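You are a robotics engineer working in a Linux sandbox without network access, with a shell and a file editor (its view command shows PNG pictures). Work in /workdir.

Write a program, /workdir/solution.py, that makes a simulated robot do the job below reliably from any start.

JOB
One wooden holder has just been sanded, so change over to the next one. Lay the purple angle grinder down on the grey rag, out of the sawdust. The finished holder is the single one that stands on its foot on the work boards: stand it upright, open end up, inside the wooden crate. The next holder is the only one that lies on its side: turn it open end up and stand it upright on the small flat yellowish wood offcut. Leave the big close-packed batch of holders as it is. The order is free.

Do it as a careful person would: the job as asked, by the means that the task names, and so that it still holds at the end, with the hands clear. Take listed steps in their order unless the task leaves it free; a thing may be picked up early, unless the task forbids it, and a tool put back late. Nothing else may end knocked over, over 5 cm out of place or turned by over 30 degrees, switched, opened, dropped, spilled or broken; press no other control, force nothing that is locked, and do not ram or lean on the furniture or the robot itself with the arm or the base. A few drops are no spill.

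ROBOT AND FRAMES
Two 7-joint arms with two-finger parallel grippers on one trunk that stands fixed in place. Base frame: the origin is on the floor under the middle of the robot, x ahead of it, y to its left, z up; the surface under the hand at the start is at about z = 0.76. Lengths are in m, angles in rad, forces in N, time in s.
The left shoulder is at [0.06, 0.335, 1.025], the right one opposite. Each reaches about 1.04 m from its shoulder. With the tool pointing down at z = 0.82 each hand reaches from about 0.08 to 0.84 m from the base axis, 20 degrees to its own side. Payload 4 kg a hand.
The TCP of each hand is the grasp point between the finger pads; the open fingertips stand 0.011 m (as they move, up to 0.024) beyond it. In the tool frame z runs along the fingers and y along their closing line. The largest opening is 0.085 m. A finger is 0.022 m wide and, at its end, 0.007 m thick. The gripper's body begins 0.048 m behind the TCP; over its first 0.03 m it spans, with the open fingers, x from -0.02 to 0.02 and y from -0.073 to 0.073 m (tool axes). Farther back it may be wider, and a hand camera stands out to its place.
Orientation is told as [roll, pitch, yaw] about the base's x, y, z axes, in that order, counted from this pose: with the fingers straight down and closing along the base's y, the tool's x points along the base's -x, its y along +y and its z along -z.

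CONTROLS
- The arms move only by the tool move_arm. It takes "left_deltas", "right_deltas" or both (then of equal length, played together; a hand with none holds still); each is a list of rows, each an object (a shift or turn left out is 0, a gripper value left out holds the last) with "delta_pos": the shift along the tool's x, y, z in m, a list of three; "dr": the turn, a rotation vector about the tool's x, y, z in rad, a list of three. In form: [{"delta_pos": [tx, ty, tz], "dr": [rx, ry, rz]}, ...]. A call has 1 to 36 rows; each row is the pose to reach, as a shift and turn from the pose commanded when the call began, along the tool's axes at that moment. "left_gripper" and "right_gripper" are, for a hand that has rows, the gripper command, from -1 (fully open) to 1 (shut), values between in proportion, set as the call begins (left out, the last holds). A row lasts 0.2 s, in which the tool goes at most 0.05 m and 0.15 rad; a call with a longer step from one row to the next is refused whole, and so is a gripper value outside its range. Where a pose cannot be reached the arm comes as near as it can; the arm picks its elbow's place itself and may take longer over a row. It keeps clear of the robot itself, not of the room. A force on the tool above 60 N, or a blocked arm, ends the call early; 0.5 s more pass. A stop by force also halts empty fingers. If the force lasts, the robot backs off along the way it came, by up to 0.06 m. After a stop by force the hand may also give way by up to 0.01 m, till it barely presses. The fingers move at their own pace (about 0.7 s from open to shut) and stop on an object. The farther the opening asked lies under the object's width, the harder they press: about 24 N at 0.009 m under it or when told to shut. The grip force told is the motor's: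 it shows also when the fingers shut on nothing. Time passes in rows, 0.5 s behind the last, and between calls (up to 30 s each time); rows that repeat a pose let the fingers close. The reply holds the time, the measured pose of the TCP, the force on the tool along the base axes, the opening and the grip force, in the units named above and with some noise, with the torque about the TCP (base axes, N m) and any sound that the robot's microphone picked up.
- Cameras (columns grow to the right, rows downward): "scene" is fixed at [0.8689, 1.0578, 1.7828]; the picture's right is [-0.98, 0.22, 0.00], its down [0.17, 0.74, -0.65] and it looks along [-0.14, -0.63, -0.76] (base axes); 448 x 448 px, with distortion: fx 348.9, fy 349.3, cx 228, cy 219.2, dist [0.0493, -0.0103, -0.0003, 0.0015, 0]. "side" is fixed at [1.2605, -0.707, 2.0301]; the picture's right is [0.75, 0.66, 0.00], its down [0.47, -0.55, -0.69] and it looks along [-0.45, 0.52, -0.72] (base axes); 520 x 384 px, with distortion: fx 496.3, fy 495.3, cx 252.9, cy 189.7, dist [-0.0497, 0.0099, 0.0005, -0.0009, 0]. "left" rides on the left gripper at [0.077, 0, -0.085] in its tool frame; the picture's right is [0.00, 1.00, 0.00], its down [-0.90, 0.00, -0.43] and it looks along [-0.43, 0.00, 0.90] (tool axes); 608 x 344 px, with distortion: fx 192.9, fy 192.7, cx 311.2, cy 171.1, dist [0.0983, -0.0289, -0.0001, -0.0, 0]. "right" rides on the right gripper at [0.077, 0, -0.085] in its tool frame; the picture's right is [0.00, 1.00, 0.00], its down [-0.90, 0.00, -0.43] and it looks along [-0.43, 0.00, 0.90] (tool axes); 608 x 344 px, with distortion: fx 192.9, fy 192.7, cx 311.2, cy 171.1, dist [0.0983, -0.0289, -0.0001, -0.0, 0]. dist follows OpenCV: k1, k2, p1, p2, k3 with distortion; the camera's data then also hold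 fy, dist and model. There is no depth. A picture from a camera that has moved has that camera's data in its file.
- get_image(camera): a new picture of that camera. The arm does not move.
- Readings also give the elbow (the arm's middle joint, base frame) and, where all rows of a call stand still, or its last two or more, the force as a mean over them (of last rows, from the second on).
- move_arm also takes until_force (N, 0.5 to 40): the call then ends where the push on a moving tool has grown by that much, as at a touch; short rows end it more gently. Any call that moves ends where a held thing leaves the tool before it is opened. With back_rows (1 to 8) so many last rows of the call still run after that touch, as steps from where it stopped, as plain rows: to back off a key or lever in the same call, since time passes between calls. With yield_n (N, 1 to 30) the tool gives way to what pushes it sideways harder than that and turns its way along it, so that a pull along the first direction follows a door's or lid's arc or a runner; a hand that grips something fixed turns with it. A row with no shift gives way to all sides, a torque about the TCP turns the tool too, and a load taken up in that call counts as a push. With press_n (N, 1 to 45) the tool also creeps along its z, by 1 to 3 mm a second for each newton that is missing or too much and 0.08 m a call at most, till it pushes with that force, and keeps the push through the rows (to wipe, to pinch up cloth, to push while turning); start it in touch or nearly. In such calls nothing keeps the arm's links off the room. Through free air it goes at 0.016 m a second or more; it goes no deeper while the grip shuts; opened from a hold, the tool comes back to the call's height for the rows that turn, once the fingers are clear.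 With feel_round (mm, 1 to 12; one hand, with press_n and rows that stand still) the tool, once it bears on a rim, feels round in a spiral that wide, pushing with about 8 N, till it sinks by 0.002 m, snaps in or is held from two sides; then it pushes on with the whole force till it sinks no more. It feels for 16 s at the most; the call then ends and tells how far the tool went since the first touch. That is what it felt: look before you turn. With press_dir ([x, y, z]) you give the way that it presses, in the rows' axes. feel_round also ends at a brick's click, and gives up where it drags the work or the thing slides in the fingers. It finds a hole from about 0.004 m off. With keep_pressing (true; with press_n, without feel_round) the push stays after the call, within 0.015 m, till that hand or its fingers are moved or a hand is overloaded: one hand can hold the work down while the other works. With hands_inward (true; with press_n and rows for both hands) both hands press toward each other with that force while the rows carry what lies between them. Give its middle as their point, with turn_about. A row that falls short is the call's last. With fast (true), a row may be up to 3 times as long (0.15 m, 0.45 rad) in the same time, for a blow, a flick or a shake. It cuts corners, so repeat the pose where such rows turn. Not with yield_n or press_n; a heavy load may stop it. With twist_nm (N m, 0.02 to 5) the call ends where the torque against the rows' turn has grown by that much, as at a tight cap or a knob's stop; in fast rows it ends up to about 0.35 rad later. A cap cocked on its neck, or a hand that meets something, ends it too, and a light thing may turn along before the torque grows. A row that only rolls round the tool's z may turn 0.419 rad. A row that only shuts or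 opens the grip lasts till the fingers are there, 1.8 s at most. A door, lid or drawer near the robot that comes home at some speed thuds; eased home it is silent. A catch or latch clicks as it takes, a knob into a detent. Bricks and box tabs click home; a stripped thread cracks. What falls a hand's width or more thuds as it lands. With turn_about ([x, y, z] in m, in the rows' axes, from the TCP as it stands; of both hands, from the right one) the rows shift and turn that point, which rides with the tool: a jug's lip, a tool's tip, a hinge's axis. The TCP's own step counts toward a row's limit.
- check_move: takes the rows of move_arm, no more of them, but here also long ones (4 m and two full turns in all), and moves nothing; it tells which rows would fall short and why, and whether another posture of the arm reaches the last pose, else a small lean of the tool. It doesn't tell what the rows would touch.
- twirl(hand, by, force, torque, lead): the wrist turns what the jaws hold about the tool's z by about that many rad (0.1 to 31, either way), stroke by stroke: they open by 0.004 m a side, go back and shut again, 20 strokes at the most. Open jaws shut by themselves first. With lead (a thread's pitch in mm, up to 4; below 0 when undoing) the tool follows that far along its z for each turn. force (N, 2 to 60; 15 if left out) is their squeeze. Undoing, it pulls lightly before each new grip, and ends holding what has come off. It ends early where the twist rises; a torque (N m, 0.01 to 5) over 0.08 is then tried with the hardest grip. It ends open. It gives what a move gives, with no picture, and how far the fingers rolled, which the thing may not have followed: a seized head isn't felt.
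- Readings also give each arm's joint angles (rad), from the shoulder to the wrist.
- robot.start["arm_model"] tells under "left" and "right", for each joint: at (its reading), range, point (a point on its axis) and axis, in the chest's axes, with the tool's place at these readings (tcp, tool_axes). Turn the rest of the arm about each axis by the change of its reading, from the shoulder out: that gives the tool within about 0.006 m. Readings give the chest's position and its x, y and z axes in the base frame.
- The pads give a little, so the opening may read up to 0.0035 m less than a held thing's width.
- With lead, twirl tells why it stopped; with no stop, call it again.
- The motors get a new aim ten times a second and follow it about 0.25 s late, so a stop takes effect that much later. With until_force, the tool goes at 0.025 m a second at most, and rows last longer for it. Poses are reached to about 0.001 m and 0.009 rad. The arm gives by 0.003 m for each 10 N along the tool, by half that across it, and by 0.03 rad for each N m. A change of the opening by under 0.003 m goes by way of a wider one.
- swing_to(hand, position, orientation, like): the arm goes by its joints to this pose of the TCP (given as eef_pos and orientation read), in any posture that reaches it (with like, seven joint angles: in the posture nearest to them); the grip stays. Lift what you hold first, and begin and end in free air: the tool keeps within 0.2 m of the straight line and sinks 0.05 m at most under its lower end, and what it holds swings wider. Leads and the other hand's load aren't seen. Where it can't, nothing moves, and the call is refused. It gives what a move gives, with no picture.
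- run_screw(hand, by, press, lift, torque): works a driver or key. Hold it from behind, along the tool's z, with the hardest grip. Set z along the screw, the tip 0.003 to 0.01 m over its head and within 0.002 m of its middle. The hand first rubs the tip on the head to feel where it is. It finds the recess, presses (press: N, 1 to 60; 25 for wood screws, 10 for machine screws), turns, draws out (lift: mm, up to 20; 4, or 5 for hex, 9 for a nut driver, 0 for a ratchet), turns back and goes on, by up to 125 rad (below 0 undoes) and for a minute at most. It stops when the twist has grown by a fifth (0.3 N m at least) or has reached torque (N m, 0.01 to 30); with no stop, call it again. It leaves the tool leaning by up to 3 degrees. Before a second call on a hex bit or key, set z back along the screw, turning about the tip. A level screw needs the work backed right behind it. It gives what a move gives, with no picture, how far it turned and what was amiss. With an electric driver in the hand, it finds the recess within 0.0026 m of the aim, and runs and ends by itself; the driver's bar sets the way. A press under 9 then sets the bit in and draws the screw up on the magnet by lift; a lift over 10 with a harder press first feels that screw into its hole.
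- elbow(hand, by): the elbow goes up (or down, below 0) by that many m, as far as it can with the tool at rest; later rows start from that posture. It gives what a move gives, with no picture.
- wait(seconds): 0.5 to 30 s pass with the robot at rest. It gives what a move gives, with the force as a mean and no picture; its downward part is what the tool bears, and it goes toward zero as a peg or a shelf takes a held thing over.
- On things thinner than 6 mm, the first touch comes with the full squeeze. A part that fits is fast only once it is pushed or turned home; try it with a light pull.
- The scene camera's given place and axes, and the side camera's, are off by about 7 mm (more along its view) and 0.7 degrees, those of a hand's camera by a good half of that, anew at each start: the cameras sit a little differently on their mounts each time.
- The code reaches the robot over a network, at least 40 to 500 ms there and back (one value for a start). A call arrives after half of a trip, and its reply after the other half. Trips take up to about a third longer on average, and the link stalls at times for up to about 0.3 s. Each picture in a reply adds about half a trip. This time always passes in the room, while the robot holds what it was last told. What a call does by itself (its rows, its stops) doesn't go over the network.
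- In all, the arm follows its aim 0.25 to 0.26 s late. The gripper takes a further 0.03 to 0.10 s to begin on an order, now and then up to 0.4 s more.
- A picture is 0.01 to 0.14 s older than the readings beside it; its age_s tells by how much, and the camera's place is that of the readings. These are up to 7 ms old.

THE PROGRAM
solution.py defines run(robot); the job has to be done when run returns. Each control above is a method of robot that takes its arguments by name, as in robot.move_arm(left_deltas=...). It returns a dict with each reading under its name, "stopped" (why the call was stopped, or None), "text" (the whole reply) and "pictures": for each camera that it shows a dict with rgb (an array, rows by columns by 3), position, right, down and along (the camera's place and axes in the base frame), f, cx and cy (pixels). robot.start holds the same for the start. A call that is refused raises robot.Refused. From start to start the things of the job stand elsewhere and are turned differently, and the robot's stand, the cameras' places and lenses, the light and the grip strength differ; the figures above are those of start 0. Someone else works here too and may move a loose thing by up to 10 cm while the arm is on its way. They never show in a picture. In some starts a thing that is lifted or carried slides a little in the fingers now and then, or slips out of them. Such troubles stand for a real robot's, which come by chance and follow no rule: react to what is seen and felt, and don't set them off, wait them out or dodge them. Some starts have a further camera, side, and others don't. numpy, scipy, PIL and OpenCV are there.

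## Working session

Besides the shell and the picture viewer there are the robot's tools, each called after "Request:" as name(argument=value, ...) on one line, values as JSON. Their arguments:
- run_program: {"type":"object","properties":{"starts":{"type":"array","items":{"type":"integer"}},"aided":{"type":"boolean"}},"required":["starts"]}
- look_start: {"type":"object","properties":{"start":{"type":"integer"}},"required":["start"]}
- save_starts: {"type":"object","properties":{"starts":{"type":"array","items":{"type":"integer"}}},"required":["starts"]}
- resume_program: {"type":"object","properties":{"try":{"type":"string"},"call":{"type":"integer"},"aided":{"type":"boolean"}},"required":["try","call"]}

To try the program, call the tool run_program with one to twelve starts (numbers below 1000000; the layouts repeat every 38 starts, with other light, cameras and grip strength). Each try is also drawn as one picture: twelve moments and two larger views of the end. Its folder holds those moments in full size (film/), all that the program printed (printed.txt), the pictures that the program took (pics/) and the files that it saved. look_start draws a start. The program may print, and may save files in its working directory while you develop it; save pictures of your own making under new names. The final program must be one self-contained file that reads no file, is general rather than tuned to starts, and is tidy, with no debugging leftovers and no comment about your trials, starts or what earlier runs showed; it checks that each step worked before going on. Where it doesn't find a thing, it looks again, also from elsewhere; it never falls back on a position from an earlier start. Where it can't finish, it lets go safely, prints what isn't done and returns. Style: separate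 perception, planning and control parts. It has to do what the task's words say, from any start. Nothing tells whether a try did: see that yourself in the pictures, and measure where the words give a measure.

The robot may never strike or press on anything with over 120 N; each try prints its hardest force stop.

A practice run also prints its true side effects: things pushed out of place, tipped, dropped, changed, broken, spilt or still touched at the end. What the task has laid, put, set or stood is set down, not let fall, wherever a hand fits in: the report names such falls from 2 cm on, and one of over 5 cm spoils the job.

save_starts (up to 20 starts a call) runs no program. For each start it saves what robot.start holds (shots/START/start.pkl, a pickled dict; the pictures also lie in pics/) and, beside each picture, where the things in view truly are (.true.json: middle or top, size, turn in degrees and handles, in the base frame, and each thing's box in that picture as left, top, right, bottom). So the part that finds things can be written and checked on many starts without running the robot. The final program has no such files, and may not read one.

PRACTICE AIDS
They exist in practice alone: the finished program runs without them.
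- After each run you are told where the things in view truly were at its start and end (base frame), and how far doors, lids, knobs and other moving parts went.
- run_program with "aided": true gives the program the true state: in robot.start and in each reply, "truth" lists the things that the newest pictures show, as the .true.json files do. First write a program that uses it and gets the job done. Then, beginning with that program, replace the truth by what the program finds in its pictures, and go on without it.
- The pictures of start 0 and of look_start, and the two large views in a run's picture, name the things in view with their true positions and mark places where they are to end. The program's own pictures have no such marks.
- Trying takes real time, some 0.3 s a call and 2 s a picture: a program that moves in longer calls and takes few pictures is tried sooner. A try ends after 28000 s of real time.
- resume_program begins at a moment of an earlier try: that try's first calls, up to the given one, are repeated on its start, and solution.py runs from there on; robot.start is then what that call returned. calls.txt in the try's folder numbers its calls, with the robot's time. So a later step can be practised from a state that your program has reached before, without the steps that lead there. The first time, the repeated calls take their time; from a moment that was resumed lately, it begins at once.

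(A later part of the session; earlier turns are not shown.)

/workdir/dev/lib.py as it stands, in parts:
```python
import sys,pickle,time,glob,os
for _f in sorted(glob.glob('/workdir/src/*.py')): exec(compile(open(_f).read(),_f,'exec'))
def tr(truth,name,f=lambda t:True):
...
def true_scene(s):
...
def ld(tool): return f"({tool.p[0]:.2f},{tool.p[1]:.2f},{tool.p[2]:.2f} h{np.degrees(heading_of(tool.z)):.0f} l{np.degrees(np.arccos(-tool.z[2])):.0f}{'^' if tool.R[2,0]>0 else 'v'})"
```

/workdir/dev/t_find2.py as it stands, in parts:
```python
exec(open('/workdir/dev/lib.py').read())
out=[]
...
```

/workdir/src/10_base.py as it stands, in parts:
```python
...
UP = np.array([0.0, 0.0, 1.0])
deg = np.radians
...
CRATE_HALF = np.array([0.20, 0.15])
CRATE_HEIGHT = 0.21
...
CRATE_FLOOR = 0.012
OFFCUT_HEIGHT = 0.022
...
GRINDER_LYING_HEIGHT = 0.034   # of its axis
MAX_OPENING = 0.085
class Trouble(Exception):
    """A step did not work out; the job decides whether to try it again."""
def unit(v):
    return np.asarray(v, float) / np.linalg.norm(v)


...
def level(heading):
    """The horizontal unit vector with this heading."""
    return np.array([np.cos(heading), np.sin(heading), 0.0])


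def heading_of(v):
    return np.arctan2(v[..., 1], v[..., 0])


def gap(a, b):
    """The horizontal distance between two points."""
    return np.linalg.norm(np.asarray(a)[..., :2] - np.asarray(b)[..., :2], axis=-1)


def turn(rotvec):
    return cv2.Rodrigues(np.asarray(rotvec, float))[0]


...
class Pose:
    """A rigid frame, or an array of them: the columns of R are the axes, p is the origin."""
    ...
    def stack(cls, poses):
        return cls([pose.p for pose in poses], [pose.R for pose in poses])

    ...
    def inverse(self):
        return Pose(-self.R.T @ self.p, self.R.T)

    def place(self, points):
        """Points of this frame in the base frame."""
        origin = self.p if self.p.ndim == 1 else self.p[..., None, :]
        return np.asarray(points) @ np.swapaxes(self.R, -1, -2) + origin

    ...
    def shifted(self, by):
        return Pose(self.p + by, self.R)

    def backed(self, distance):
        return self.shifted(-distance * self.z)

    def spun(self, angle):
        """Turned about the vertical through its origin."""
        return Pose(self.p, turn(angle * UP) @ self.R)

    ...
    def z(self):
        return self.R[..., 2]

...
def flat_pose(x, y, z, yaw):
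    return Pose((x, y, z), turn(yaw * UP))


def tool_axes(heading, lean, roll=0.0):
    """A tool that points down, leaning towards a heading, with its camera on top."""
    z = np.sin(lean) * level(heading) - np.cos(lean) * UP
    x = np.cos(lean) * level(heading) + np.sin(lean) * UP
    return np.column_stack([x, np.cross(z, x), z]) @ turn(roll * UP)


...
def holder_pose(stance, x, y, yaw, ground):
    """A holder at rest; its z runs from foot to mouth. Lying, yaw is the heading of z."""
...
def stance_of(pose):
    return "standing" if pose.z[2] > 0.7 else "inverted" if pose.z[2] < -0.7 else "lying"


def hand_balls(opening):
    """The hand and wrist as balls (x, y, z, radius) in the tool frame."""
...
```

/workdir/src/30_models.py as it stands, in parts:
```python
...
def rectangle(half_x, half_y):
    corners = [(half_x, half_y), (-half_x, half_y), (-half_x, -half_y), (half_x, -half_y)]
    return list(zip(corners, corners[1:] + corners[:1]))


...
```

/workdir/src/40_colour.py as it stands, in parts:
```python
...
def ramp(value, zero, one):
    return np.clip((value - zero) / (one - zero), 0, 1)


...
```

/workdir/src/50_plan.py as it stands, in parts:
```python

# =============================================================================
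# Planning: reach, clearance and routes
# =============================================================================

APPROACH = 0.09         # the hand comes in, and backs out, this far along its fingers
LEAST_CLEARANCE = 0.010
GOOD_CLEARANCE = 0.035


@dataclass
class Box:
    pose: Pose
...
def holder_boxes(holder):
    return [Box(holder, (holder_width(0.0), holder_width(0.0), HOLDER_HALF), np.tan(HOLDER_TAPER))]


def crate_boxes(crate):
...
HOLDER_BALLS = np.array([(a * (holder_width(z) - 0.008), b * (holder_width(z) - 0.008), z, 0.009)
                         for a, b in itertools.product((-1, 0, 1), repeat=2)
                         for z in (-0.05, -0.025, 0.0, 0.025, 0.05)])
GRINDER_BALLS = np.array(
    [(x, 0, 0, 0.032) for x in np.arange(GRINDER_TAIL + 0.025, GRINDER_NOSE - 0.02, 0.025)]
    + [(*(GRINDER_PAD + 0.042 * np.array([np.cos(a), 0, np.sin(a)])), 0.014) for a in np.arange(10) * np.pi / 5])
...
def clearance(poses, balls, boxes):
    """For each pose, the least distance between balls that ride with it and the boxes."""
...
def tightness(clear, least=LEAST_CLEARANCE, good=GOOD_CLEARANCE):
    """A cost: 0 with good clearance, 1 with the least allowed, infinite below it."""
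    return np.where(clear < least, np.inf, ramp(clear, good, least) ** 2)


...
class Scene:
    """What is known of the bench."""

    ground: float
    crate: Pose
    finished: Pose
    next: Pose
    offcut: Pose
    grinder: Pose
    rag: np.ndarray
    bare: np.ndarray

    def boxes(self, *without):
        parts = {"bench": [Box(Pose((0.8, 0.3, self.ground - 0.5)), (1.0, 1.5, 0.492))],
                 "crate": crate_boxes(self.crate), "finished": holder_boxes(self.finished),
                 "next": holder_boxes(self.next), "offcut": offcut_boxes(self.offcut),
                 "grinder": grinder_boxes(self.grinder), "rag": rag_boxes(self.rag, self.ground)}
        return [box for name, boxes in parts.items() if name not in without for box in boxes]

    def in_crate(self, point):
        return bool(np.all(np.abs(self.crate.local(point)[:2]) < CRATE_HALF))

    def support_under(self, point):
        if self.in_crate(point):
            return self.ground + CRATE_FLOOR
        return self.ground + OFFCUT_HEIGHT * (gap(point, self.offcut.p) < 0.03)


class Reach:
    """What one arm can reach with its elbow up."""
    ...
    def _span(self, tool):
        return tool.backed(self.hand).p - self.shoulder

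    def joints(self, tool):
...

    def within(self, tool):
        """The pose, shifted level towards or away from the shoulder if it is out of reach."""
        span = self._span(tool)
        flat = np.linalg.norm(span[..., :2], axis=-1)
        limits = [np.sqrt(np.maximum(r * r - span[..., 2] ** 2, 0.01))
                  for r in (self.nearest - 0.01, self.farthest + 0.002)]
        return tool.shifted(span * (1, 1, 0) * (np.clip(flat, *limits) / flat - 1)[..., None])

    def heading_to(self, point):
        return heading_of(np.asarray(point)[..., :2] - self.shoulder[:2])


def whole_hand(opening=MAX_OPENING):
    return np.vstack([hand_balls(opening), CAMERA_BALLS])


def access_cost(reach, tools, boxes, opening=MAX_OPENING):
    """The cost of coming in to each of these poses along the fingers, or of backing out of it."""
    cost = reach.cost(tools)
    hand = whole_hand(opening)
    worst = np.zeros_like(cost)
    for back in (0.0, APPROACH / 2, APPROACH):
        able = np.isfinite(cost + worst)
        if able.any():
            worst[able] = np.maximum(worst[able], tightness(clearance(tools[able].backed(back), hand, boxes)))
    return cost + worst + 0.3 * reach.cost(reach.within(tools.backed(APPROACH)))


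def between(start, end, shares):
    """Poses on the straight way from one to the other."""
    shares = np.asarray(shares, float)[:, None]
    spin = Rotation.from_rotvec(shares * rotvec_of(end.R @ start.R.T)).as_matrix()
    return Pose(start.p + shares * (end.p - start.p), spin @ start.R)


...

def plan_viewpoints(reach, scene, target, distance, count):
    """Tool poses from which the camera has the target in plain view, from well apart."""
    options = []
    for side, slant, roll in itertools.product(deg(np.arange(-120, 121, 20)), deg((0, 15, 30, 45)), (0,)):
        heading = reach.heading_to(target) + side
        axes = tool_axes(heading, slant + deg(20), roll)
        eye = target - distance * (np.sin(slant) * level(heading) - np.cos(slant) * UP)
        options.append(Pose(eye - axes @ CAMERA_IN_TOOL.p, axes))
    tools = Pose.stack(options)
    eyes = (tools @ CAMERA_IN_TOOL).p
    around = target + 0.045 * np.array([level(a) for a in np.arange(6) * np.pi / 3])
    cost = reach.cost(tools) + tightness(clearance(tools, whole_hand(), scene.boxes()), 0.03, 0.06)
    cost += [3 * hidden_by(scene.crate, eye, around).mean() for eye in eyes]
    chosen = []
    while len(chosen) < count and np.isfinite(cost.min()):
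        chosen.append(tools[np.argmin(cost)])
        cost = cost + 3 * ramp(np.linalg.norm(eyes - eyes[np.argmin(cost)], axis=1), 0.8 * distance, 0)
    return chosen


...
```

```bash
cd /workdir; python3 - <<'E'
import re
s=open('src/50_plan.py').read()
head=s[:s.index("\n\n# =============================================================================\n# Planning: moving a holder")]
head=head.replace('''    def within(self, tool):''','''    def elbow(self, tool):
        swing, lift = np.moveaxis(self.joints(tool)[..., :2] * (-self.mirror, 1), -1, 0)
        return self.shoulder + self.upper * np.stack(
            [np.sin(lift) * np.cos(swing), np.sin(lift) * np.sin(swing), np.cos(lift)], -1)

    def payload(self, tool):
        """The weight that the shoulder's motor can lift at this pose, besides the arm's own."""
        points = [self.elbow(tool), tool.backed(self.hand).p, tool.p]
        outward = self._span(tool) * (1, 1, 0)
        outward /= np.linalg.norm(outward, axis=-1, keepdims=True)
        levers = [np.sum((point - self.shoulder) * outward, -1) for point in points]
        return (SHOULDER_TORQUE - np.tensordot(ARM_WEIGHTS, levers, 1)) / np.maximum(levers[-1], 0.1)

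    def within(self, tool):''')
head=head.replace('''GOOD_CLEARANCE = 0.035
''','''GOOD_CLEARANCE = 0.035
SHOULDER_TORQUE = 34.8                # N m
ARM_WEIGHTS = (19.4, 18.9, 10.4)      # N: the arm's own weight, shared out to elbow, wrist and TCP
FOREARM_BALL = np.array([(0.0, 0.0, 0.0, 0.055)])
''')
head=head.replace('''    return cost + worst + 0.3 * reach''','''    able = np.isfinite(cost + worst)
    if able.any():
        wrist, elbow = tools[able].backed(reach.hand).p, reach.elbow(tools[able])
        forearm = Pose([wrist + share * (elbow - wrist) for share in (0.25, 0.5, 0.75)])
        worst[able] += tightness(clearance(forearm, FOREARM_BALL, boxes).min(0))
    return cost + worst + 0.3 * reach''')
head=head.replace('''def plan_viewpoints(reach, scene, target, distance, count):''','''def plan_viewpoints(reach, scene, target, distance, count, balls):''')
head=head.replace('''    for side, slant, roll in itertools.product(deg(np.arange(-120, 121, 20)), deg((0, 15, 30, 45)), (0,)):''','''    for side, slant in itertools.product(deg(np.arange(-100, 101, 20)), deg((0, 15, 30, 45))):''')
head=head.replace("slant + deg(20), roll)","slant + deg(15))").replace("clearance(tools, whole_hand(), scene.boxes())","clearance(tools, balls, scene.boxes())")
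open('src/50_plan.py','w').write(head)
E
cat > src/52_holder.py <<'E'


# =============================================================================
# Planning: moving a holder
# =============================================================================

REGRIP_COST = 2.0


@dataclass
class Places:
    """Poses at which a holder may be put down, with a cost for each."""

    poses: Pose
    costs: np.ndarray


@dataclass
class Transfer:
    """Take a thing with the tool at `pick` and bring it to `target`, its final place or one on the way."""

    pick: Pose
    target: Pose
    final: bool


def holder_grips():
    """Grips across two opposite walls, in the holder's frame, with their costs."""
    grips, costs = [], []
    palm = hand_balls(0.066)
    palm = palm[np.abs(palm[:, 1]) < 0.03]
    for lean in (0, 10, 20, 25, 30, 35, 40, 45, 50, 55, 60, 65, 70, 80, 90, 100, 110, 120, 130, 140, 150, 165):
        spots = (0.042, 0.030) if lean < 70 else (0.030, 0.0) if lean <= 100 else (-0.02, -0.04)
        for along, back, roll in itertools.product(spots, (0.0, 0.012), (0.0, np.pi)):
            grip = Pose(along * UP, tool_axes(0.0, deg(lean), roll)).backed(back)
            if clearance(grip, palm, holder_boxes(Pose())) > 0.006 and grip.p[2] < 0.046:
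                grips.append(grip)
                costs.append(15 * back + 8 * abs(along) + 0.1 * (roll > 0))
    return Pose.stack(grips), np.array(costs)


GRIPS, GRIP_COSTS = holder_grips()
QUARTERS = Pose.stack([Pose(R=turn(k * np.pi / 2 * UP)) for k in range(4)])


def from_above(tools):
    return (tools.z[..., 2] < -0.15) & (np.abs(tools.R[..., 2, 1]) < 0.6)


def holder_access(reach, holders, grips, boxes):
    """Costs [pose, quarter turn, grip] of the open hand coming to holders at these poses."""
    cost = np.full((len(holders), 4, len(grips)), np.inf)
    for k in range(4):
        tools = (holders @ QUARTERS[k])[:, None] @ grips
        usable = from_above(tools)
        if usable.any():
            tools = tools[usable]
            cost[:, k][usable] = access_cost(reach, tools, boxes) + 0.3 * ramp(tools.R[:, 2, 0], 0.0, -0.5)
    return cost


def holder_picks(reach, holder, boxes):
    """For each grip, the cost and the tool pose of its best pick. The jaws may square a slanted holder."""
    best, picks = np.full(len(GRIPS), np.inf), Pose(GRIPS.p, GRIPS.R)
    hand = hand_balls(MAX_OPENING)
    for skew, k in itertools.product(deg((0, 4, -4, 8, -8, 12, -12, 16, -16, 20, -20, 25, -25)), range(4)):
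        tools = (holder @ QUARTERS[k] @ GRIPS).spun(skew)
        usable = from_above(tools) & (best > 8 * abs(skew))
        if not usable.any():
            continue
        tools, cost = tools[usable], np.full(len(GRIPS), np.inf)
        room = np.min([clearance(tools.backed(back), hand, holder_boxes(holder))
                       for back in np.arange(0, 0.06, 0.01)], 0)
        cost[usable] = (access_cost(reach, tools, boxes) + tightness(room, 0.002, 0.007) + 8 * abs(skew)
                        + 0.6 * ramp(tools.R[:, 2, 0], 0.0, -0.5))
        better = cost < best
        best[better] = cost[better]
        picks.p[better], picks.R[better] = tools.p[better[usable]], tools.R[better[usable]]
    return best + GRIP_COSTS, picks


def best_places(reach, places, grips, boxes):
    """For each grip, the cost and the holder's pose of its best placing."""
    cost = holder_access(reach, places.poses, grips, boxes) + places.costs[:, None, None]
    cost = cost.reshape(-1, len(grips))
    index, quarter = np.divmod(cost.argmin(0), 4)
    return cost.min(0), places.poses[index] @ QUARTERS[quarter]


def crate_places(reach, scene):
    """Upright on the crate's floor, the middle preferred."""
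    spots = scene.crate.place(list(itertools.product(np.linspace(-0.12, 0.12, 13), np.linspace(-0.08, 0.08, 9), [0])))
    spots = spots[np.argsort(gap(spots, reach.shoulder))[:70]]
    poses = Pose.stack([holder_pose("standing", x, y, reach.heading_to((x, y)) + side, scene.ground + CRATE_FLOOR)
                        for x, y, _ in spots for side in deg((0, 18, -18, 36, -36))])
    room = clearance(poses, HOLDER_BALLS, crate_boxes(scene.crate))
    return Places(poses, 2 * gap(poses.p, scene.crate.p) + tightness(room, 0.015, 0.04))


def offcut_places(reach, scene):
    """Upright on the middle of the offcut; square with it, all four feet bear best."""
    turns = deg(np.arange(-45, 45, 7.5))
    return Places(Pose.stack([holder_pose("standing", *scene.offcut.p[:2], scene.offcut.yaw + angle,
                                          scene.ground + OFFCUT_HEIGHT) for angle in turns]), 0.5 * np.abs(turns))


def resting_places(reach, scene, name, stance, count=12):
    """On bare boards well within reach, for putting a holder down in between."""
    holder = getattr(scene, name)
    spots = np.column_stack([scene.bare, np.full(len(scene.bare), scene.ground + 0.02)])
    room = clearance(Pose(spots), np.zeros((1, 4)), scene.boxes(name, "bench"))
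    cost = (tightness(room, 0.08, 0.16) + gap(spots, holder.p) + 3 * np.abs(gap(spots, reach.shoulder) - 0.58)
            + np.where([scene.in_crate(spot) for spot in spots], np.inf, 0))
    poses = []
    while count and np.isfinite(cost.min()):
        spot = spots[np.argmin(cost)]
        cost[gap(spots, spot) < 0.06] = np.inf
        count -= 1
        poses += [holder_pose(stance, *spot[:2], yaw, scene.ground)
                  for yaw in deg(np.arange(0, 360 if stance == "lying" else 90, 15))]
    if not poses:
        raise Trouble("no bare spot on the boards")
    poses = Pose.stack(poses)
    room = clearance(Pose(poses.p), np.zeros((1, 4)), scene.boxes(name, "bench"))
    return Places(poses, gap(poses.p, holder.p) + 0.5 * tightness(room, 0.05, 0.16))


def plan_holder(reach, scene, name, places):
    """The next transfer of a holder towards the places: directly, or to a rest where it can be taken anew."""
    holder, boxes = getattr(scene, name), scene.boxes(name)
    pick_cost, picks = holder_picks(reach, holder, boxes)
    if not np.isfinite(pick_cost).any():
        raise Trouble("the holder cannot be gripped where it is")
    place_cost, targets = best_places(reach, places, GRIPS, boxes)
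    if not np.isfinite(place_cost).any():
        raise Trouble("the holder's place cannot be reached")
    grip = np.argmin(pick_cost + place_cost)
    direct = pick_cost[grip] + place_cost[grip]
    plan = Transfer(picks[grip], targets[grip], True)
    if direct < REGRIP_COST + pick_cost.min() + (place_cost + GRIP_COSTS).min():
        return plan

    takes = np.nonzero(pick_cost < pick_cost.min() + 1.5)[0]
    gives = np.nonzero(place_cost < place_cost.min() + 1.0)[0]
    rests = resting_places(reach, scene, name, "standing" if stance_of(holder) == "standing" else "lying")
    onward = holder_access(reach, rests.poses, GRIPS[gives], boxes) + (place_cost + GRIP_COSTS)[gives]
    tools = (rests.poses[:, None] @ QUARTERS)[:, :, None] @ GRIPS[takes]
    turning = np.arccos(np.clip((np.sum(tools.R * picks.R[takes], (-1, -2)) - 1) / 2, -1, 1))
    cost = (REGRIP_COST + pick_cost[takes] + holder_access(reach, rests.poses, GRIPS[takes], boxes) + 0.2 * turning
            + (rests.costs + onward.min((1, 2)).clip(max=20))[:, None, None])
    if not np.isfinite(min(cost.min(), direct)):
        raise Trouble("no room to take the holder anew")
    if direct < cost.min():
        return plan
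    rest, quarter, take = np.unravel_index(np.argmin(cost), cost.shape)
    return Transfer(picks[takes[take]], rests.poses[rest] @ QUARTERS[quarter], False)


def plan_placing(reach, scene, name, places, grip):
    """The best of the places for a holder that is held with this grip."""
    cost, targets = best_places(reach, places, Pose.stack([grip]), scene.boxes(name))
    if not np.isfinite(cost[0]):
        raise Trouble("the holder cannot be put there as it is held")
    return targets[0]
E
cat > src/54_crate.py <<'E'


# =============================================================================
# Planning: drawing a far crate within reach, and pushing it back
# =============================================================================

CRATE_RIM_BALLS = np.array([(*(a + (b - a) * share), z, 0.001) for a, b in np.array(rectangle(*CRATE_HALF))
                            for share in np.arange(0, 1, 0.05) for z in (0.015, 0.06)])
CRATE_GRIPS = GRIPS[(GRIPS.z[:, 2] < -0.45) & (GRIPS.R[:, 2, 0] >= 0)]


def wall_middle(crate, outward):
    """The outer middle of the wall that faces most nearly this way, at the boards, and its normal."""
    k = np.argmax([level(crate.yaw + k * np.pi / 2) @ outward for k in range(4)])
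    normal = level(crate.yaw + k * np.pi / 2)
    return crate.p + CRATE_HALF[k % 2] * normal, normal


def hand_at_wall(reach, scene, outward, inside):
    """The steepest pose of the shut hand a little off the top slat, inside or outside the wall."""
    middle, normal = wall_middle(scene.crate, outward)
    for lean in deg(np.arange(15, 61, 5)):
        for off in np.arange(0.02, 0.08, 0.004):
            tool = Pose(middle + (-off if inside else off) * normal + (CRATE_HEIGHT - 0.018) * UP,
                        tool_axes(heading_of(-normal), lean))
            if clearance(tool, whole_hand(0.0), scene.boxes()) > 0.012:
                if reach.cost(tool) < 0.6:
                    return tool
                break
    raise Trouble("the crate's wall cannot be reached")


def plan_crate_pull(reach, scene):
    """The shift of the crate that best brings its floor within reach; zero if none is needed."""
    def placing_cost(shift):
        moved = replace(scene, crate=scene.crate.shifted(shift))
        return best_places(reach, crate_places(reach, moved), CRATE_GRIPS, moved.boxes("finished"))[0].min()

    best_shift = np.zeros(3)
    best = placing_cost(best_shift)
    others = scene.boxes("crate", "bench")
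    towards = unit((reach.shoulder - scene.crate.p) * (1, 1, 0))
    for normal in (level(scene.crate.yaw + k * np.pi / 2) for k in range(4)):
        for distance in np.arange(0.02, 0.21, 0.02) if normal @ towards > 0.4 else ():
            room = clearance(scene.crate.shifted(distance * normal), CRATE_RIM_BALLS, others)
            cost = 1.0 + 3 * distance + tightness(room, 0.008, 0.025)
            if cost >= best:
                break
            cost += placing_cost(distance * normal)
            if cost < best:
                best, best_shift = cost, distance * normal
    if not np.isfinite(best):
        raise Trouble("the crate's floor is out of reach, and there is no room to draw it nearer")
    return best_shift
E
cat > src/56_grinder.py <<'E'


# =============================================================================
# Planning: moving the grinder
# =============================================================================

GRINDER_BALANCE = 0.030        # its centre of weight, along its axis
GRINDER_WEIGHT = 15.5          # N
GRINDER_CARRY_HEIGHT = 0.075   # above where it lies


def axis_frame(grinder):
    """The grinder's frame without its roll about its own axis."""
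    return flat_pose(*grinder.p, grinder.yaw)


def grinder_grips(grinder, spots):
    """Grips across the body at these spots along it, in the grinder's frame, with their costs.

    A steeper lean would bring the palm onto the switch."""
    grips, costs = [], []
    for along, lean, tip, roll in itertools.product(spots, deg((-10, 0, 10, 15, 20, 24, 28)), deg((0, -8, 8)), (0, np.pi)):
        grips.append(Pose((along, 0, 0), turn([tip, 0, 0]) @ tool_axes(0.0, lean, roll)))
        costs.append(ramp(lean, deg(15), deg(30)) ** 2 + 3 * abs(tip) + 0.3 * (roll > 0) + 5 * abs(along - spots[0]))
    return grinder.inverse() @ axis_frame(grinder) @ Pose.stack(grips), np.array(costs)


def carrying_grips(grinder):
    """At the centre of weight, or just behind the switch if that has rolled to the side."""
    switch_aside = abs(grinder.R[2, 2]) < 0.75
    return grinder_grips(grinder, [0.012 if switch_aside else GRINDER_BALANCE])


def carrying_cost(reach, tools, boxes):
    spare = np.minimum(reach.payload(tools), reach.payload(tools.shifted(GRINDER_CARRY_HEIGHT * UP))) - GRINDER_WEIGHT
    return access_cost(reach, tools, boxes) + tightness(spare, 1.0, 3.0)


def rag_middle(rag):
    return rag.mean(0)


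def plan_grinder_placing(reach, scene, grips):
    """For each grip, the cost and the grinder's pose of its best placing on the rag."""
    boxes = scene.boxes("grinder", "rag")
    targets, costs = [], []
    for spin, dx, dy in itertools.product(deg(np.arange(-90, 91, 10)), *[(0, -0.015, 0.015, -0.03, 0.03)] * 2):
        grinder = scene.grinder.spun(spin)
        middle = np.r_[rag_middle(scene.rag) + (dx, dy), scene.ground + GRINDER_LYING_HEIGHT]
        targets.append(grinder.shifted(middle - grinder.place((GRINDER_BALANCE / 2, 0, 0))))
        costs.append(0.6 * abs(spin) + 25 * np.hypot(dx, dy))
    targets = Pose.stack(targets)
    costs += tightness(clearance(targets, GRINDER_BALLS, scene.boxes("grinder", "rag", "bench")), 0.012, 0.05)
    cost = carrying_cost(reach, targets[:, None] @ grips, boxes) + costs[:, None]
    return cost.min(0), targets[cost.argmin(0)]


def plan_grinder_slide(reach, scene):
    """A slide along the boards that brings the grinder near enough for the arm to lift it."""
    boxes, things = scene.boxes("grinder"), scene.boxes("grinder", "bench")
    grips, grip_cost = grinder_grips(scene.grinder, [GRINDER_BALANCE - 0.02, -0.01, -0.035])
    picks = scene.grinder @ grips
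    grip_cost += access_cost(reach, picks, scene.boxes("grinder", "rag"))
    lifts, lift_cost = carrying_grips(scene.grinder)
    at_first = min(clearance(scene.grinder, GRINDER_BALLS, things), 0.010) - 0.002
    best, plan = np.inf, None
    for side in deg(np.arange(-70, 71, 7)):
        way = -level(reach.heading_to(scene.grinder.p) + side)
        targets = Pose(scene.grinder.p + np.outer(np.arange(0.02, 0.40, 0.02), way), scene.grinder.R)
        room = np.minimum.accumulate(clearance(targets, GRINDER_BALLS, things))
        cost = (5 * gap(targets.p, scene.grinder.p) + tightness(room, at_first, 0.03)
                + np.min(carrying_cost(reach, targets[:, None] @ lifts, boxes) + lift_cost, 1))
        cost = cost[:, None] + grip_cost + access_cost(reach, targets[:, None] @ grips, boxes[:-1])
        if cost.min() < best:
            best = cost.min()
            target, grip = np.unravel_index(np.argmin(cost), cost.shape)
            plan = Transfer(picks[grip], targets[target], False)
    if plan is None:
        raise Trouble("the grinder is too far out to lift, and there is no room to slide it nearer")
    return plan


def plan_grinder(reach, scene):
    """The next transfer of the grinder: onto the rag if the arm can lift it where it lies, else a slide."""
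    grips, cost = carrying_grips(scene.grinder)
    picks = scene.grinder @ grips
    cost += carrying_cost(reach, picks, scene.boxes("grinder", "rag"))
    if not np.isfinite(cost).any():
        return plan_grinder_slide(reach, scene)
    place_cost, targets = plan_grinder_placing(reach, scene, grips)
    grip = np.argmin(cost + place_cost)
    if not np.isfinite(cost[grip] + place_cost[grip]):
        raise Trouble("the rag cannot be reached with the grinder")
    return Transfer(picks[grip], targets[grip], True)
E
cat > dev/t_plan.py <<'E'
exec(open('/workdir/dev/lib.py').read())
os.chdir('/workdir')
def tryit(f):
    try: return f()
    except Trouble as e: return e
for s in map(int,sys.argv[1:]):
    S,st=true_scene(s); R=Reach(st,'left'); t=time.time(); out=[str(s)]
    sh=tryit(lambda:plan_crate_pull(R,S))
    if isinstance(sh,Trouble):
        sh=tryit(lambda:plan_crate_pull(R,replace(S,next=offcut_places(R,S).poses[6]))); out.append('NEXT FIRST')
    out.append(str(sh) if isinstance(sh,Trouble) else f'pull {np.linalg.norm(sh):.2f} {time.time()-t:.0f}s')
    for name,pl in (('finished',crate_places),('next',offcut_places)):
        if name=='finished' and isinstance(sh,Trouble): continue
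        S1=replace(S,crate=S.crate.shifted(sh)) if name=='finished' else S
        for k in range(3):
            p=tryit(lambda:plan_holder(R,S1,name,pl(R,S1)))
            if isinstance(p,Trouble): out.append(str(p)); break
            g=getattr(S1,name).inverse()@p.pick
            out.append(f'{name[0]} {ld(p.pick)}')
            S1=replace(S1,**{name:p.target})
            if p.final: break
    S1=S
    for k in range(3):
        p=tryit(lambda:plan_grinder(R,S1))
        if isinstance(p,Trouble): out.append(str(p)); break
        out.append(f'g {ld(p.pick)}>{p.target.p[:2].round(2)}'); S1=replace(S1,grinder=p.target)
        if p.final: break
    print(' | '.join(out),f'{time.time()-t:.0f}s',flush=True)
E
(python3 dev/t_plan.py 0 1 2 3 4 5 6 7 8 9 10 11 12 13 > /tmp/a.txt 2>&1 &  python3 dev/t_plan.py 14 15 16 17 18 19 20 21 22 23 24 25 26 27 > /tmp/b.txt 2>&1; wait); cat /tmp/a.txt /tmp/b.txt | cut -c1-330
```

```text
0 | pull 0.00 1s | f (1.02,0.22,0.84 h-25 l80^) | f (0.89,0.26,0.88 h-15 l40^) | n (0.64,0.80,0.81 h106 l23^) | n (0.51,0.77,0.81 h-135 l7v) | g (0.73,-0.04,0.82 h-4 l15^)>[ 0.52 -0.04] | g (0.55,-0.04,0.82 h-4 l10^)>[0.58 0.17] 25s
1 | pull 0.00 1s | f (0.97,0.19,0.88 h18 l50^) | n (0.64,0.80,0.82 h110 l33^) | n (0.51,0.77,0.81 h-135 l7v) | g (0.73,-0.04,0.82 h-4 l15^)>[ 0.54 -0.04] | g (0.57,-0.04,0.82 h-4 l15^)>[0.58 0.17] 25s
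2 | pull 0.10 11s | f (0.76,0.23,0.88 h-32 l40^) | n (0.64,0.80,0.82 h110 l33^) | n (0.57,0.68,0.81 h-90 l7v) | g (0.73,-0.04,0.82 h-4 l15^)>[ 0.52 -0.04] | g (0.55,-0.04,0.82 h-4 l15^)>[0.58 0.17] 26s
3 | pull 0.00 3s | f (0.87,0.12,0.88 h-29 l30^) | n (0.65,0.78,0.81 h110 l23^) | n (0.38,0.90,0.81 h-75 l7v) | g (0.73,-0.04,0.82 h-4 l15^)>[ 0.52 -0.04] | g (0.55,-0.04,0.82 h-4 l10^)>[0.58 0.17] 19s
4 | pull 0.18 6s | f (0.86,0.19,0.88 h38 l35^) | n (0.70,0.84,0.82 h98 l63^) | n (0.43,0.85,0.81 h-90 l7v) | g (0.78,0.02,0.82 h-4 l20^)>[0.57 0.02] | g (0.60,0.02,0.82 h-4 l15^)>[0.63 0.21] 19s
5 | pull 0.00 5s | f (0.90,0.29,0.88 h40 l45^) | n (0.64,0.82,0.81 h94 l13^) | n (0.38,0.84,0.81 h-120 l7v) | g (0.73,-0.03,0.82 h-4 l15^)>[ 0.52 -0.04] | g (0.55,-0.04,0.82 h-4 l15^)>[0.58 0.17] 25s
6 | pull 0.00 1s | f (0.90,0.12,0.88 h12 l40^) | n (0.64,0.79,0.82 h110 l43^) | n (0.54,0.74,0.81 h-120 l7v) | g (0.73,-0.03,0.82 h-4 l15^)>[ 0.52 -0.04] | g (0.55,-0.04,0.82 h-4 l10^)>[0.58 0.17] 17s
7 | pull 0.00 1s | f (0.93,0.14,0.88 h25 l50^) | n (0.64,0.80,0.82 h110 l33^) | n (0.51,0.77,0.81 h-135 l7v) | g (0.73,-0.04,0.82 h-4 l15^)>[ 0.54 -0.04] | g (0.57,-0.04,0.82 h-4 l15^)>[0.58 0.17] 13s
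8 | pull 0.00 1s | f (0.85,0.13,0.88 h16 l40^) | n (0.64,0.80,0.81 h110 l23^) | n (0.51,0.77,0.81 h-135 l7v) | g (0.73,-0.04,0.82 h-4 l15^)>[ 0.54 -0.04] | g (0.57,-0.04,0.82 h-4 l15^)>[0.58 0.17] 14s
9 | pull 0.08 3s | f (0.85,0.16,0.88 h-16 l35^) | n (0.64,0.79,0.82 h110 l43^) | n (0.51,0.77,0.81 h-105 l7v) | g (0.73,-0.04,0.82 h-4 l15^)>[ 0.52 -0.04] | g (0.55,-0.04,0.82 h-4 l10^)>[0.58 0.17] 14s
10 | pull 0.00 2s | f (0.90,0.18,0.88 h22 l40^) | n (0.64,0.82,0.81 h94 l13^) | n (0.48,0.80,0.81 h-105 l7v) | g (0.73,-0.04,0.82 h-4 l15^)>[ 0.52 -0.04] | g (0.55,-0.04,0.82 h-4 l15^)>[0.58 0.17] 18s
11 | pull 0.00 1s | f (0.85,0.10,0.88 h6 l35^) | n (0.64,0.80,0.82 h110 l33^) | n (0.51,0.77,0.81 h-135 l7v) | g (0.73,-0.04,0.82 h-4 l15^)>[ 0.52 -0.04] | g (0.55,-0.04,0.82 h-4 l10^)>[0.58 0.17] 14s
12 | pull 0.00 1s | f (0.84,0.15,0.88 h44 l40^) | n (0.64,0.80,0.82 h110 l33^) | n (0.51,0.77,0.81 h-135 l7v) | g (0.73,-0.03,0.82 h-4 l15^)>[ 0.54 -0.04] | g (0.57,-0.04,0.82 h-4 l15^)>[0.58 0.17] 15s
13 | pull 0.00 0s | f (0.76,0.11,0.88 h-18 l45^) | n (0.64,0.80,0.82 h110 l33^) | n (0.38,0.90,0.81 h-75 l7v) | g (0.73,-0.04,0.82 h-4 l15^)>[ 0.54 -0.04] | g (0.57,-0.04,0.82 h-4 l15^)>[0.58 0.16] 11s
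14 | pull 0.08 5s | f (0.81,0.22,0.88 h-34 l40^) | n (0.64,0.79,0.82 h110 l43^) | n (0.44,0.84,0.81 h-105 l7v) | g (0.73,-0.04,0.82 h-4 l15^)>[ 0.52 -0.04] | g (0.55,-0.04,0.82 h-4 l15^)>[0.58 0.17] 23s
15 | pull 0.00 1s | f (0.88,0.13,0.88 h31 l40^) | n (0.64,0.80,0.82 h110 l33^) | n (0.51,0.77,0.81 h-135 l7v) | g (0.73,-0.04,0.82 h-4 l15^)>[ 0.52 -0.04] | g (0.55,-0.04,0.82 h-4 l10^)>[0.58 0.17] 26s
16 | pull 0.12 8s | f (1.00,0.18,0.85 h18 l70^) | f (0.89,0.23,0.88 h0 l35^) | n (0.64,0.80,0.82 h110 l33^) | n (0.51,0.77,0.81 h-135 l7v) | g (0.73,-0.04,0.82 h-4 l15^)>[ 0.54 -0.04] | g (0.57,-0.04,0.82 h-4 l15^)>[0.58 0.17] 29s
17 | pull 0.08 10s | f (1.00,0.12,0.85 h-17 l70^) | f (0.89,0.20,0.88 h-15 l40^) | n (0.64,0.79,0.82 h110 l43^) | n (0.44,0.84,0.81 h-105 l7v) | g (0.73,-0.03,0.82 h-4 l15^)>[ 0.54 -0.04] | g (0.57,-0.04,0.82 h-4 l15^)>[0.58 0.17] 28s
18 | pull 0.12 5s | f (0.98,0.13,0.85 h0 l70^) | f (0.80,0.13,0.88 h-15 l30^) | n (0.64,0.79,0.82 h110 l43^) | n (0.51,0.77,0.81 h-105 l7v) | g (0.73,-0.04,0.82 h-4 l15^)>[ 0.52 -0.04] | g (0.55,-0.04,0.82 h-4 l15^)>[0.58 0.17] 25s
19 | pull 0.00 1s | f (0.97,0.14,0.88 h25 l70^) | f (0.83,0.16,0.88 h-15 l45^) | n (0.64,0.79,0.82 h110 l43^) | n (0.41,0.80,0.81 h-90 l7v) | g (0.73,-0.04,0.82 h-4 l15^)>[ 0.52 -0.04] | g (0.55,-0.04,0.82 h-4 l10^)>[0.58 0.17] 22s
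20 | pull 0.00 1s | f (0.90,0.11,0.88 h-22 l45^) | n (0.64,0.82,0.81 h94 l13^) | n (0.44,0.84,0.81 h-105 l7v) | g (0.73,-0.04,0.82 h-4 l15^)>[ 0.52 -0.04] | g (0.55,-0.04,0.82 h-4 l10^)>[0.58 0.17] 13s
21 | pull 0.00 0s | f (1.04,0.17,0.84 h-23 l80^) | f (0.89,0.23,0.88 h-15 l45^) | n (0.64,0.80,0.82 h110 l33^) | n (0.54,0.77,0.81 h-75 l7v) | g (0.73,-0.04,0.82 h-4 l15^)>[ 0.52 -0.04] | g (0.55,-0.04,0.82 h-4 l15^)>[0.58 0.17] 13s
22 | pull 0.00 1s | f (0.93,0.23,0.88 h-32 l40^) | the holder cannot be gripped where it is | g (0.78,-0.04,0.82 h-4 l20^)>[ 0.56 -0.01] | g (0.59,-0.02,0.82 h-4 l15^)>[0.63 0.17] 7s
23 | pull 0.00 0s | f (1.02,0.15,0.87 h-37 l80^) | f (0.89,0.21,0.88 h-15 l45^) | n (0.64,0.77,0.81 h110 l13^) | n (0.57,0.75,0.81 h-75 l7v) | g (0.73,-0.09,0.82 h-4 l20^)>[ 0.5  -0.07] | g (0.53,-0.08,0.82 h-4 l15^)>[0.58 0.12] 11s
24 | pull 0.06 2s | f (0.95,0.22,0.88 h-44 l50^) | n (0.64,0.77,0.81 h110 l13^) | n (0.51,0.79,0.81 h-90 l7v) | g (0.73,-0.08,0.82 h-4 l20^)>[ 0.5  -0.07] | g (0.53,-0.08,0.82 h-4 l15^)>[0.58 0.12] 13s
25 | pull 0.00 1s | f (1.05,0.20,0.84 h-14 l80^) | f (0.89,0.20,0.88 h-15 l35^) | n (0.64,0.80,0.81 h110 l23^) | n (0.51,0.77,0.81 h-135 l7v) | g (0.73,-0.04,0.82 h-4 l15^)>[ 0.52 -0.04] | g (0.55,-0.04,0.82 h-4 l10^)>[0.58 0.17] 15s
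26 | pull 0.00 0s | f (0.76,0.14,0.88 h-35 l40^) | n (0.64,0.80,0.82 h110 l33^) | n (0.57,0.74,0.81 h-75 l7v) | g (0.73,-0.04,0.82 h-4 l15^)>[ 0.52 -0.04] | g (0.55,-0.04,0.82 h-4 l10^)>[0.58 0.16] 12s
27 | pull 0.00 0s | f (0.76,0.10,0.88 h0 l40^) | n (0.64,0.80,0.82 h110 l33^) | n (0.51,0.77,0.81 h-135 l7v) | g (0.73,-0.04,0.82 h-4 l15^)>[ 0.54 -0.04] | g (0.57,-0.04,0.82 h-4 l15^)>[0.58 0.16] 12s
```

```bash
cd /workdir; cat > /tmp/t.py <<'E'
exec(open('/workdir/dev/lib.py').read())
os.chdir('/workdir')
for s in (22,4,5):
    S,st=true_scene(s); R=Reach(st,'left')
    print(s,S.crate.p,np.degrees(S.crate.yaw),S.next.p,S.offcut.p,'holder-crate',clearance(S.next,HOLDER_BALLS,crate_boxes(S.crate)))
    best=[]
    for skew in deg(np.arange(-25,26,5)):
      for k in range(4):
        tools=(S.next@QUARTERS[k]@GRIPS).spun(skew); u=from_above(tools)
        if not u.any(): continue
        t=tools[u]; c=R.cost(t); ok=np.isfinite(c)
        if not ok.any(): continue
        t=t[ok]; cl=np.min([clearance(t.backed(b),whole_hand(),S.boxes('next')) for b in (0,0.045,0.09)],0)
        room=np.min([clearance(t.backed(b),hand_balls(0.085),holder_boxes(S.next)) for b in np.arange(0,0.06,0.01)],0)
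        for i in range(len(t)): best.append((min(cl[i]-0.008,room[i]),cl[i],room[i],np.degrees(skew),ld(t[i])))
    for b in sorted(best,reverse=True)[:4]: print(np.round(b[:4],4),b[4])
E
python3 /tmp/t.py
```

```text
22 [0.911 0.599 0.782] -92.0 [0.685 0.82  0.814] [0.428 0.756 0.782] holder-crate 0.03556559393652677
[-2.9e-03  5.1e-03 -1.0e-04 -2.5e+01] (0.69,0.80,0.81 h85 l78^)
[-4.2e-03  3.8e-03 -1.5e-03 -2.5e+01] (0.69,0.80,0.81 h85 l33^)
[-4.2e-03  3.8e-03 -1.5e-03 -2.5e+01] (0.69,0.80,0.81 h85 l33v)
[-4.6e-03  3.4e-03  2.0e-04 -2.5e+01] (0.69,0.80,0.81 h85 l23v)
4 [1.042 0.579 0.782] 105.00000000000001 [0.685 0.87  0.814] [0.45  0.657 0.782] holder-crate 0.14683542349284281
[ 8.40e-03  2.23e-02  8.40e-03 -1.50e+01] (0.70,0.82,0.81 h95 l78^)
[ 8.0e-03  3.0e-02  8.0e-03 -1.5e+01] (0.70,0.82,0.82 h95 l63^)
[ 7.80e-03  3.14e-02  7.80e-03 -1.50e+01] (0.70,0.82,0.82 h95 l53^)
[ 7.80e-03  1.98e-02  7.80e-03 -1.50e+01] (0.70,0.83,0.81 h95 l78^)
5 [0.664 0.545 0.782] 176.0 [0.635 0.82  0.814] [0.375 0.643 0.782] holder-crate 0.05796578202425847
[ 5.80e-03  3.93e-02  5.80e-03 -1.50e+01] (0.64,0.82,0.83 h95 l13^)
[ 5.70e-03  2.76e-02  5.70e-03 -1.50e+01] (0.64,0.82,0.81 h95 l13^)
[ 3.70e-03  3.93e-02  3.70e-03 -2.00e+01] (0.64,0.82,0.83 h90 l13^)
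[ 3.60e-03  2.76e-02  3.60e-03 -2.00e+01] (0.64,0.82,0.81 h90 l13^)
```

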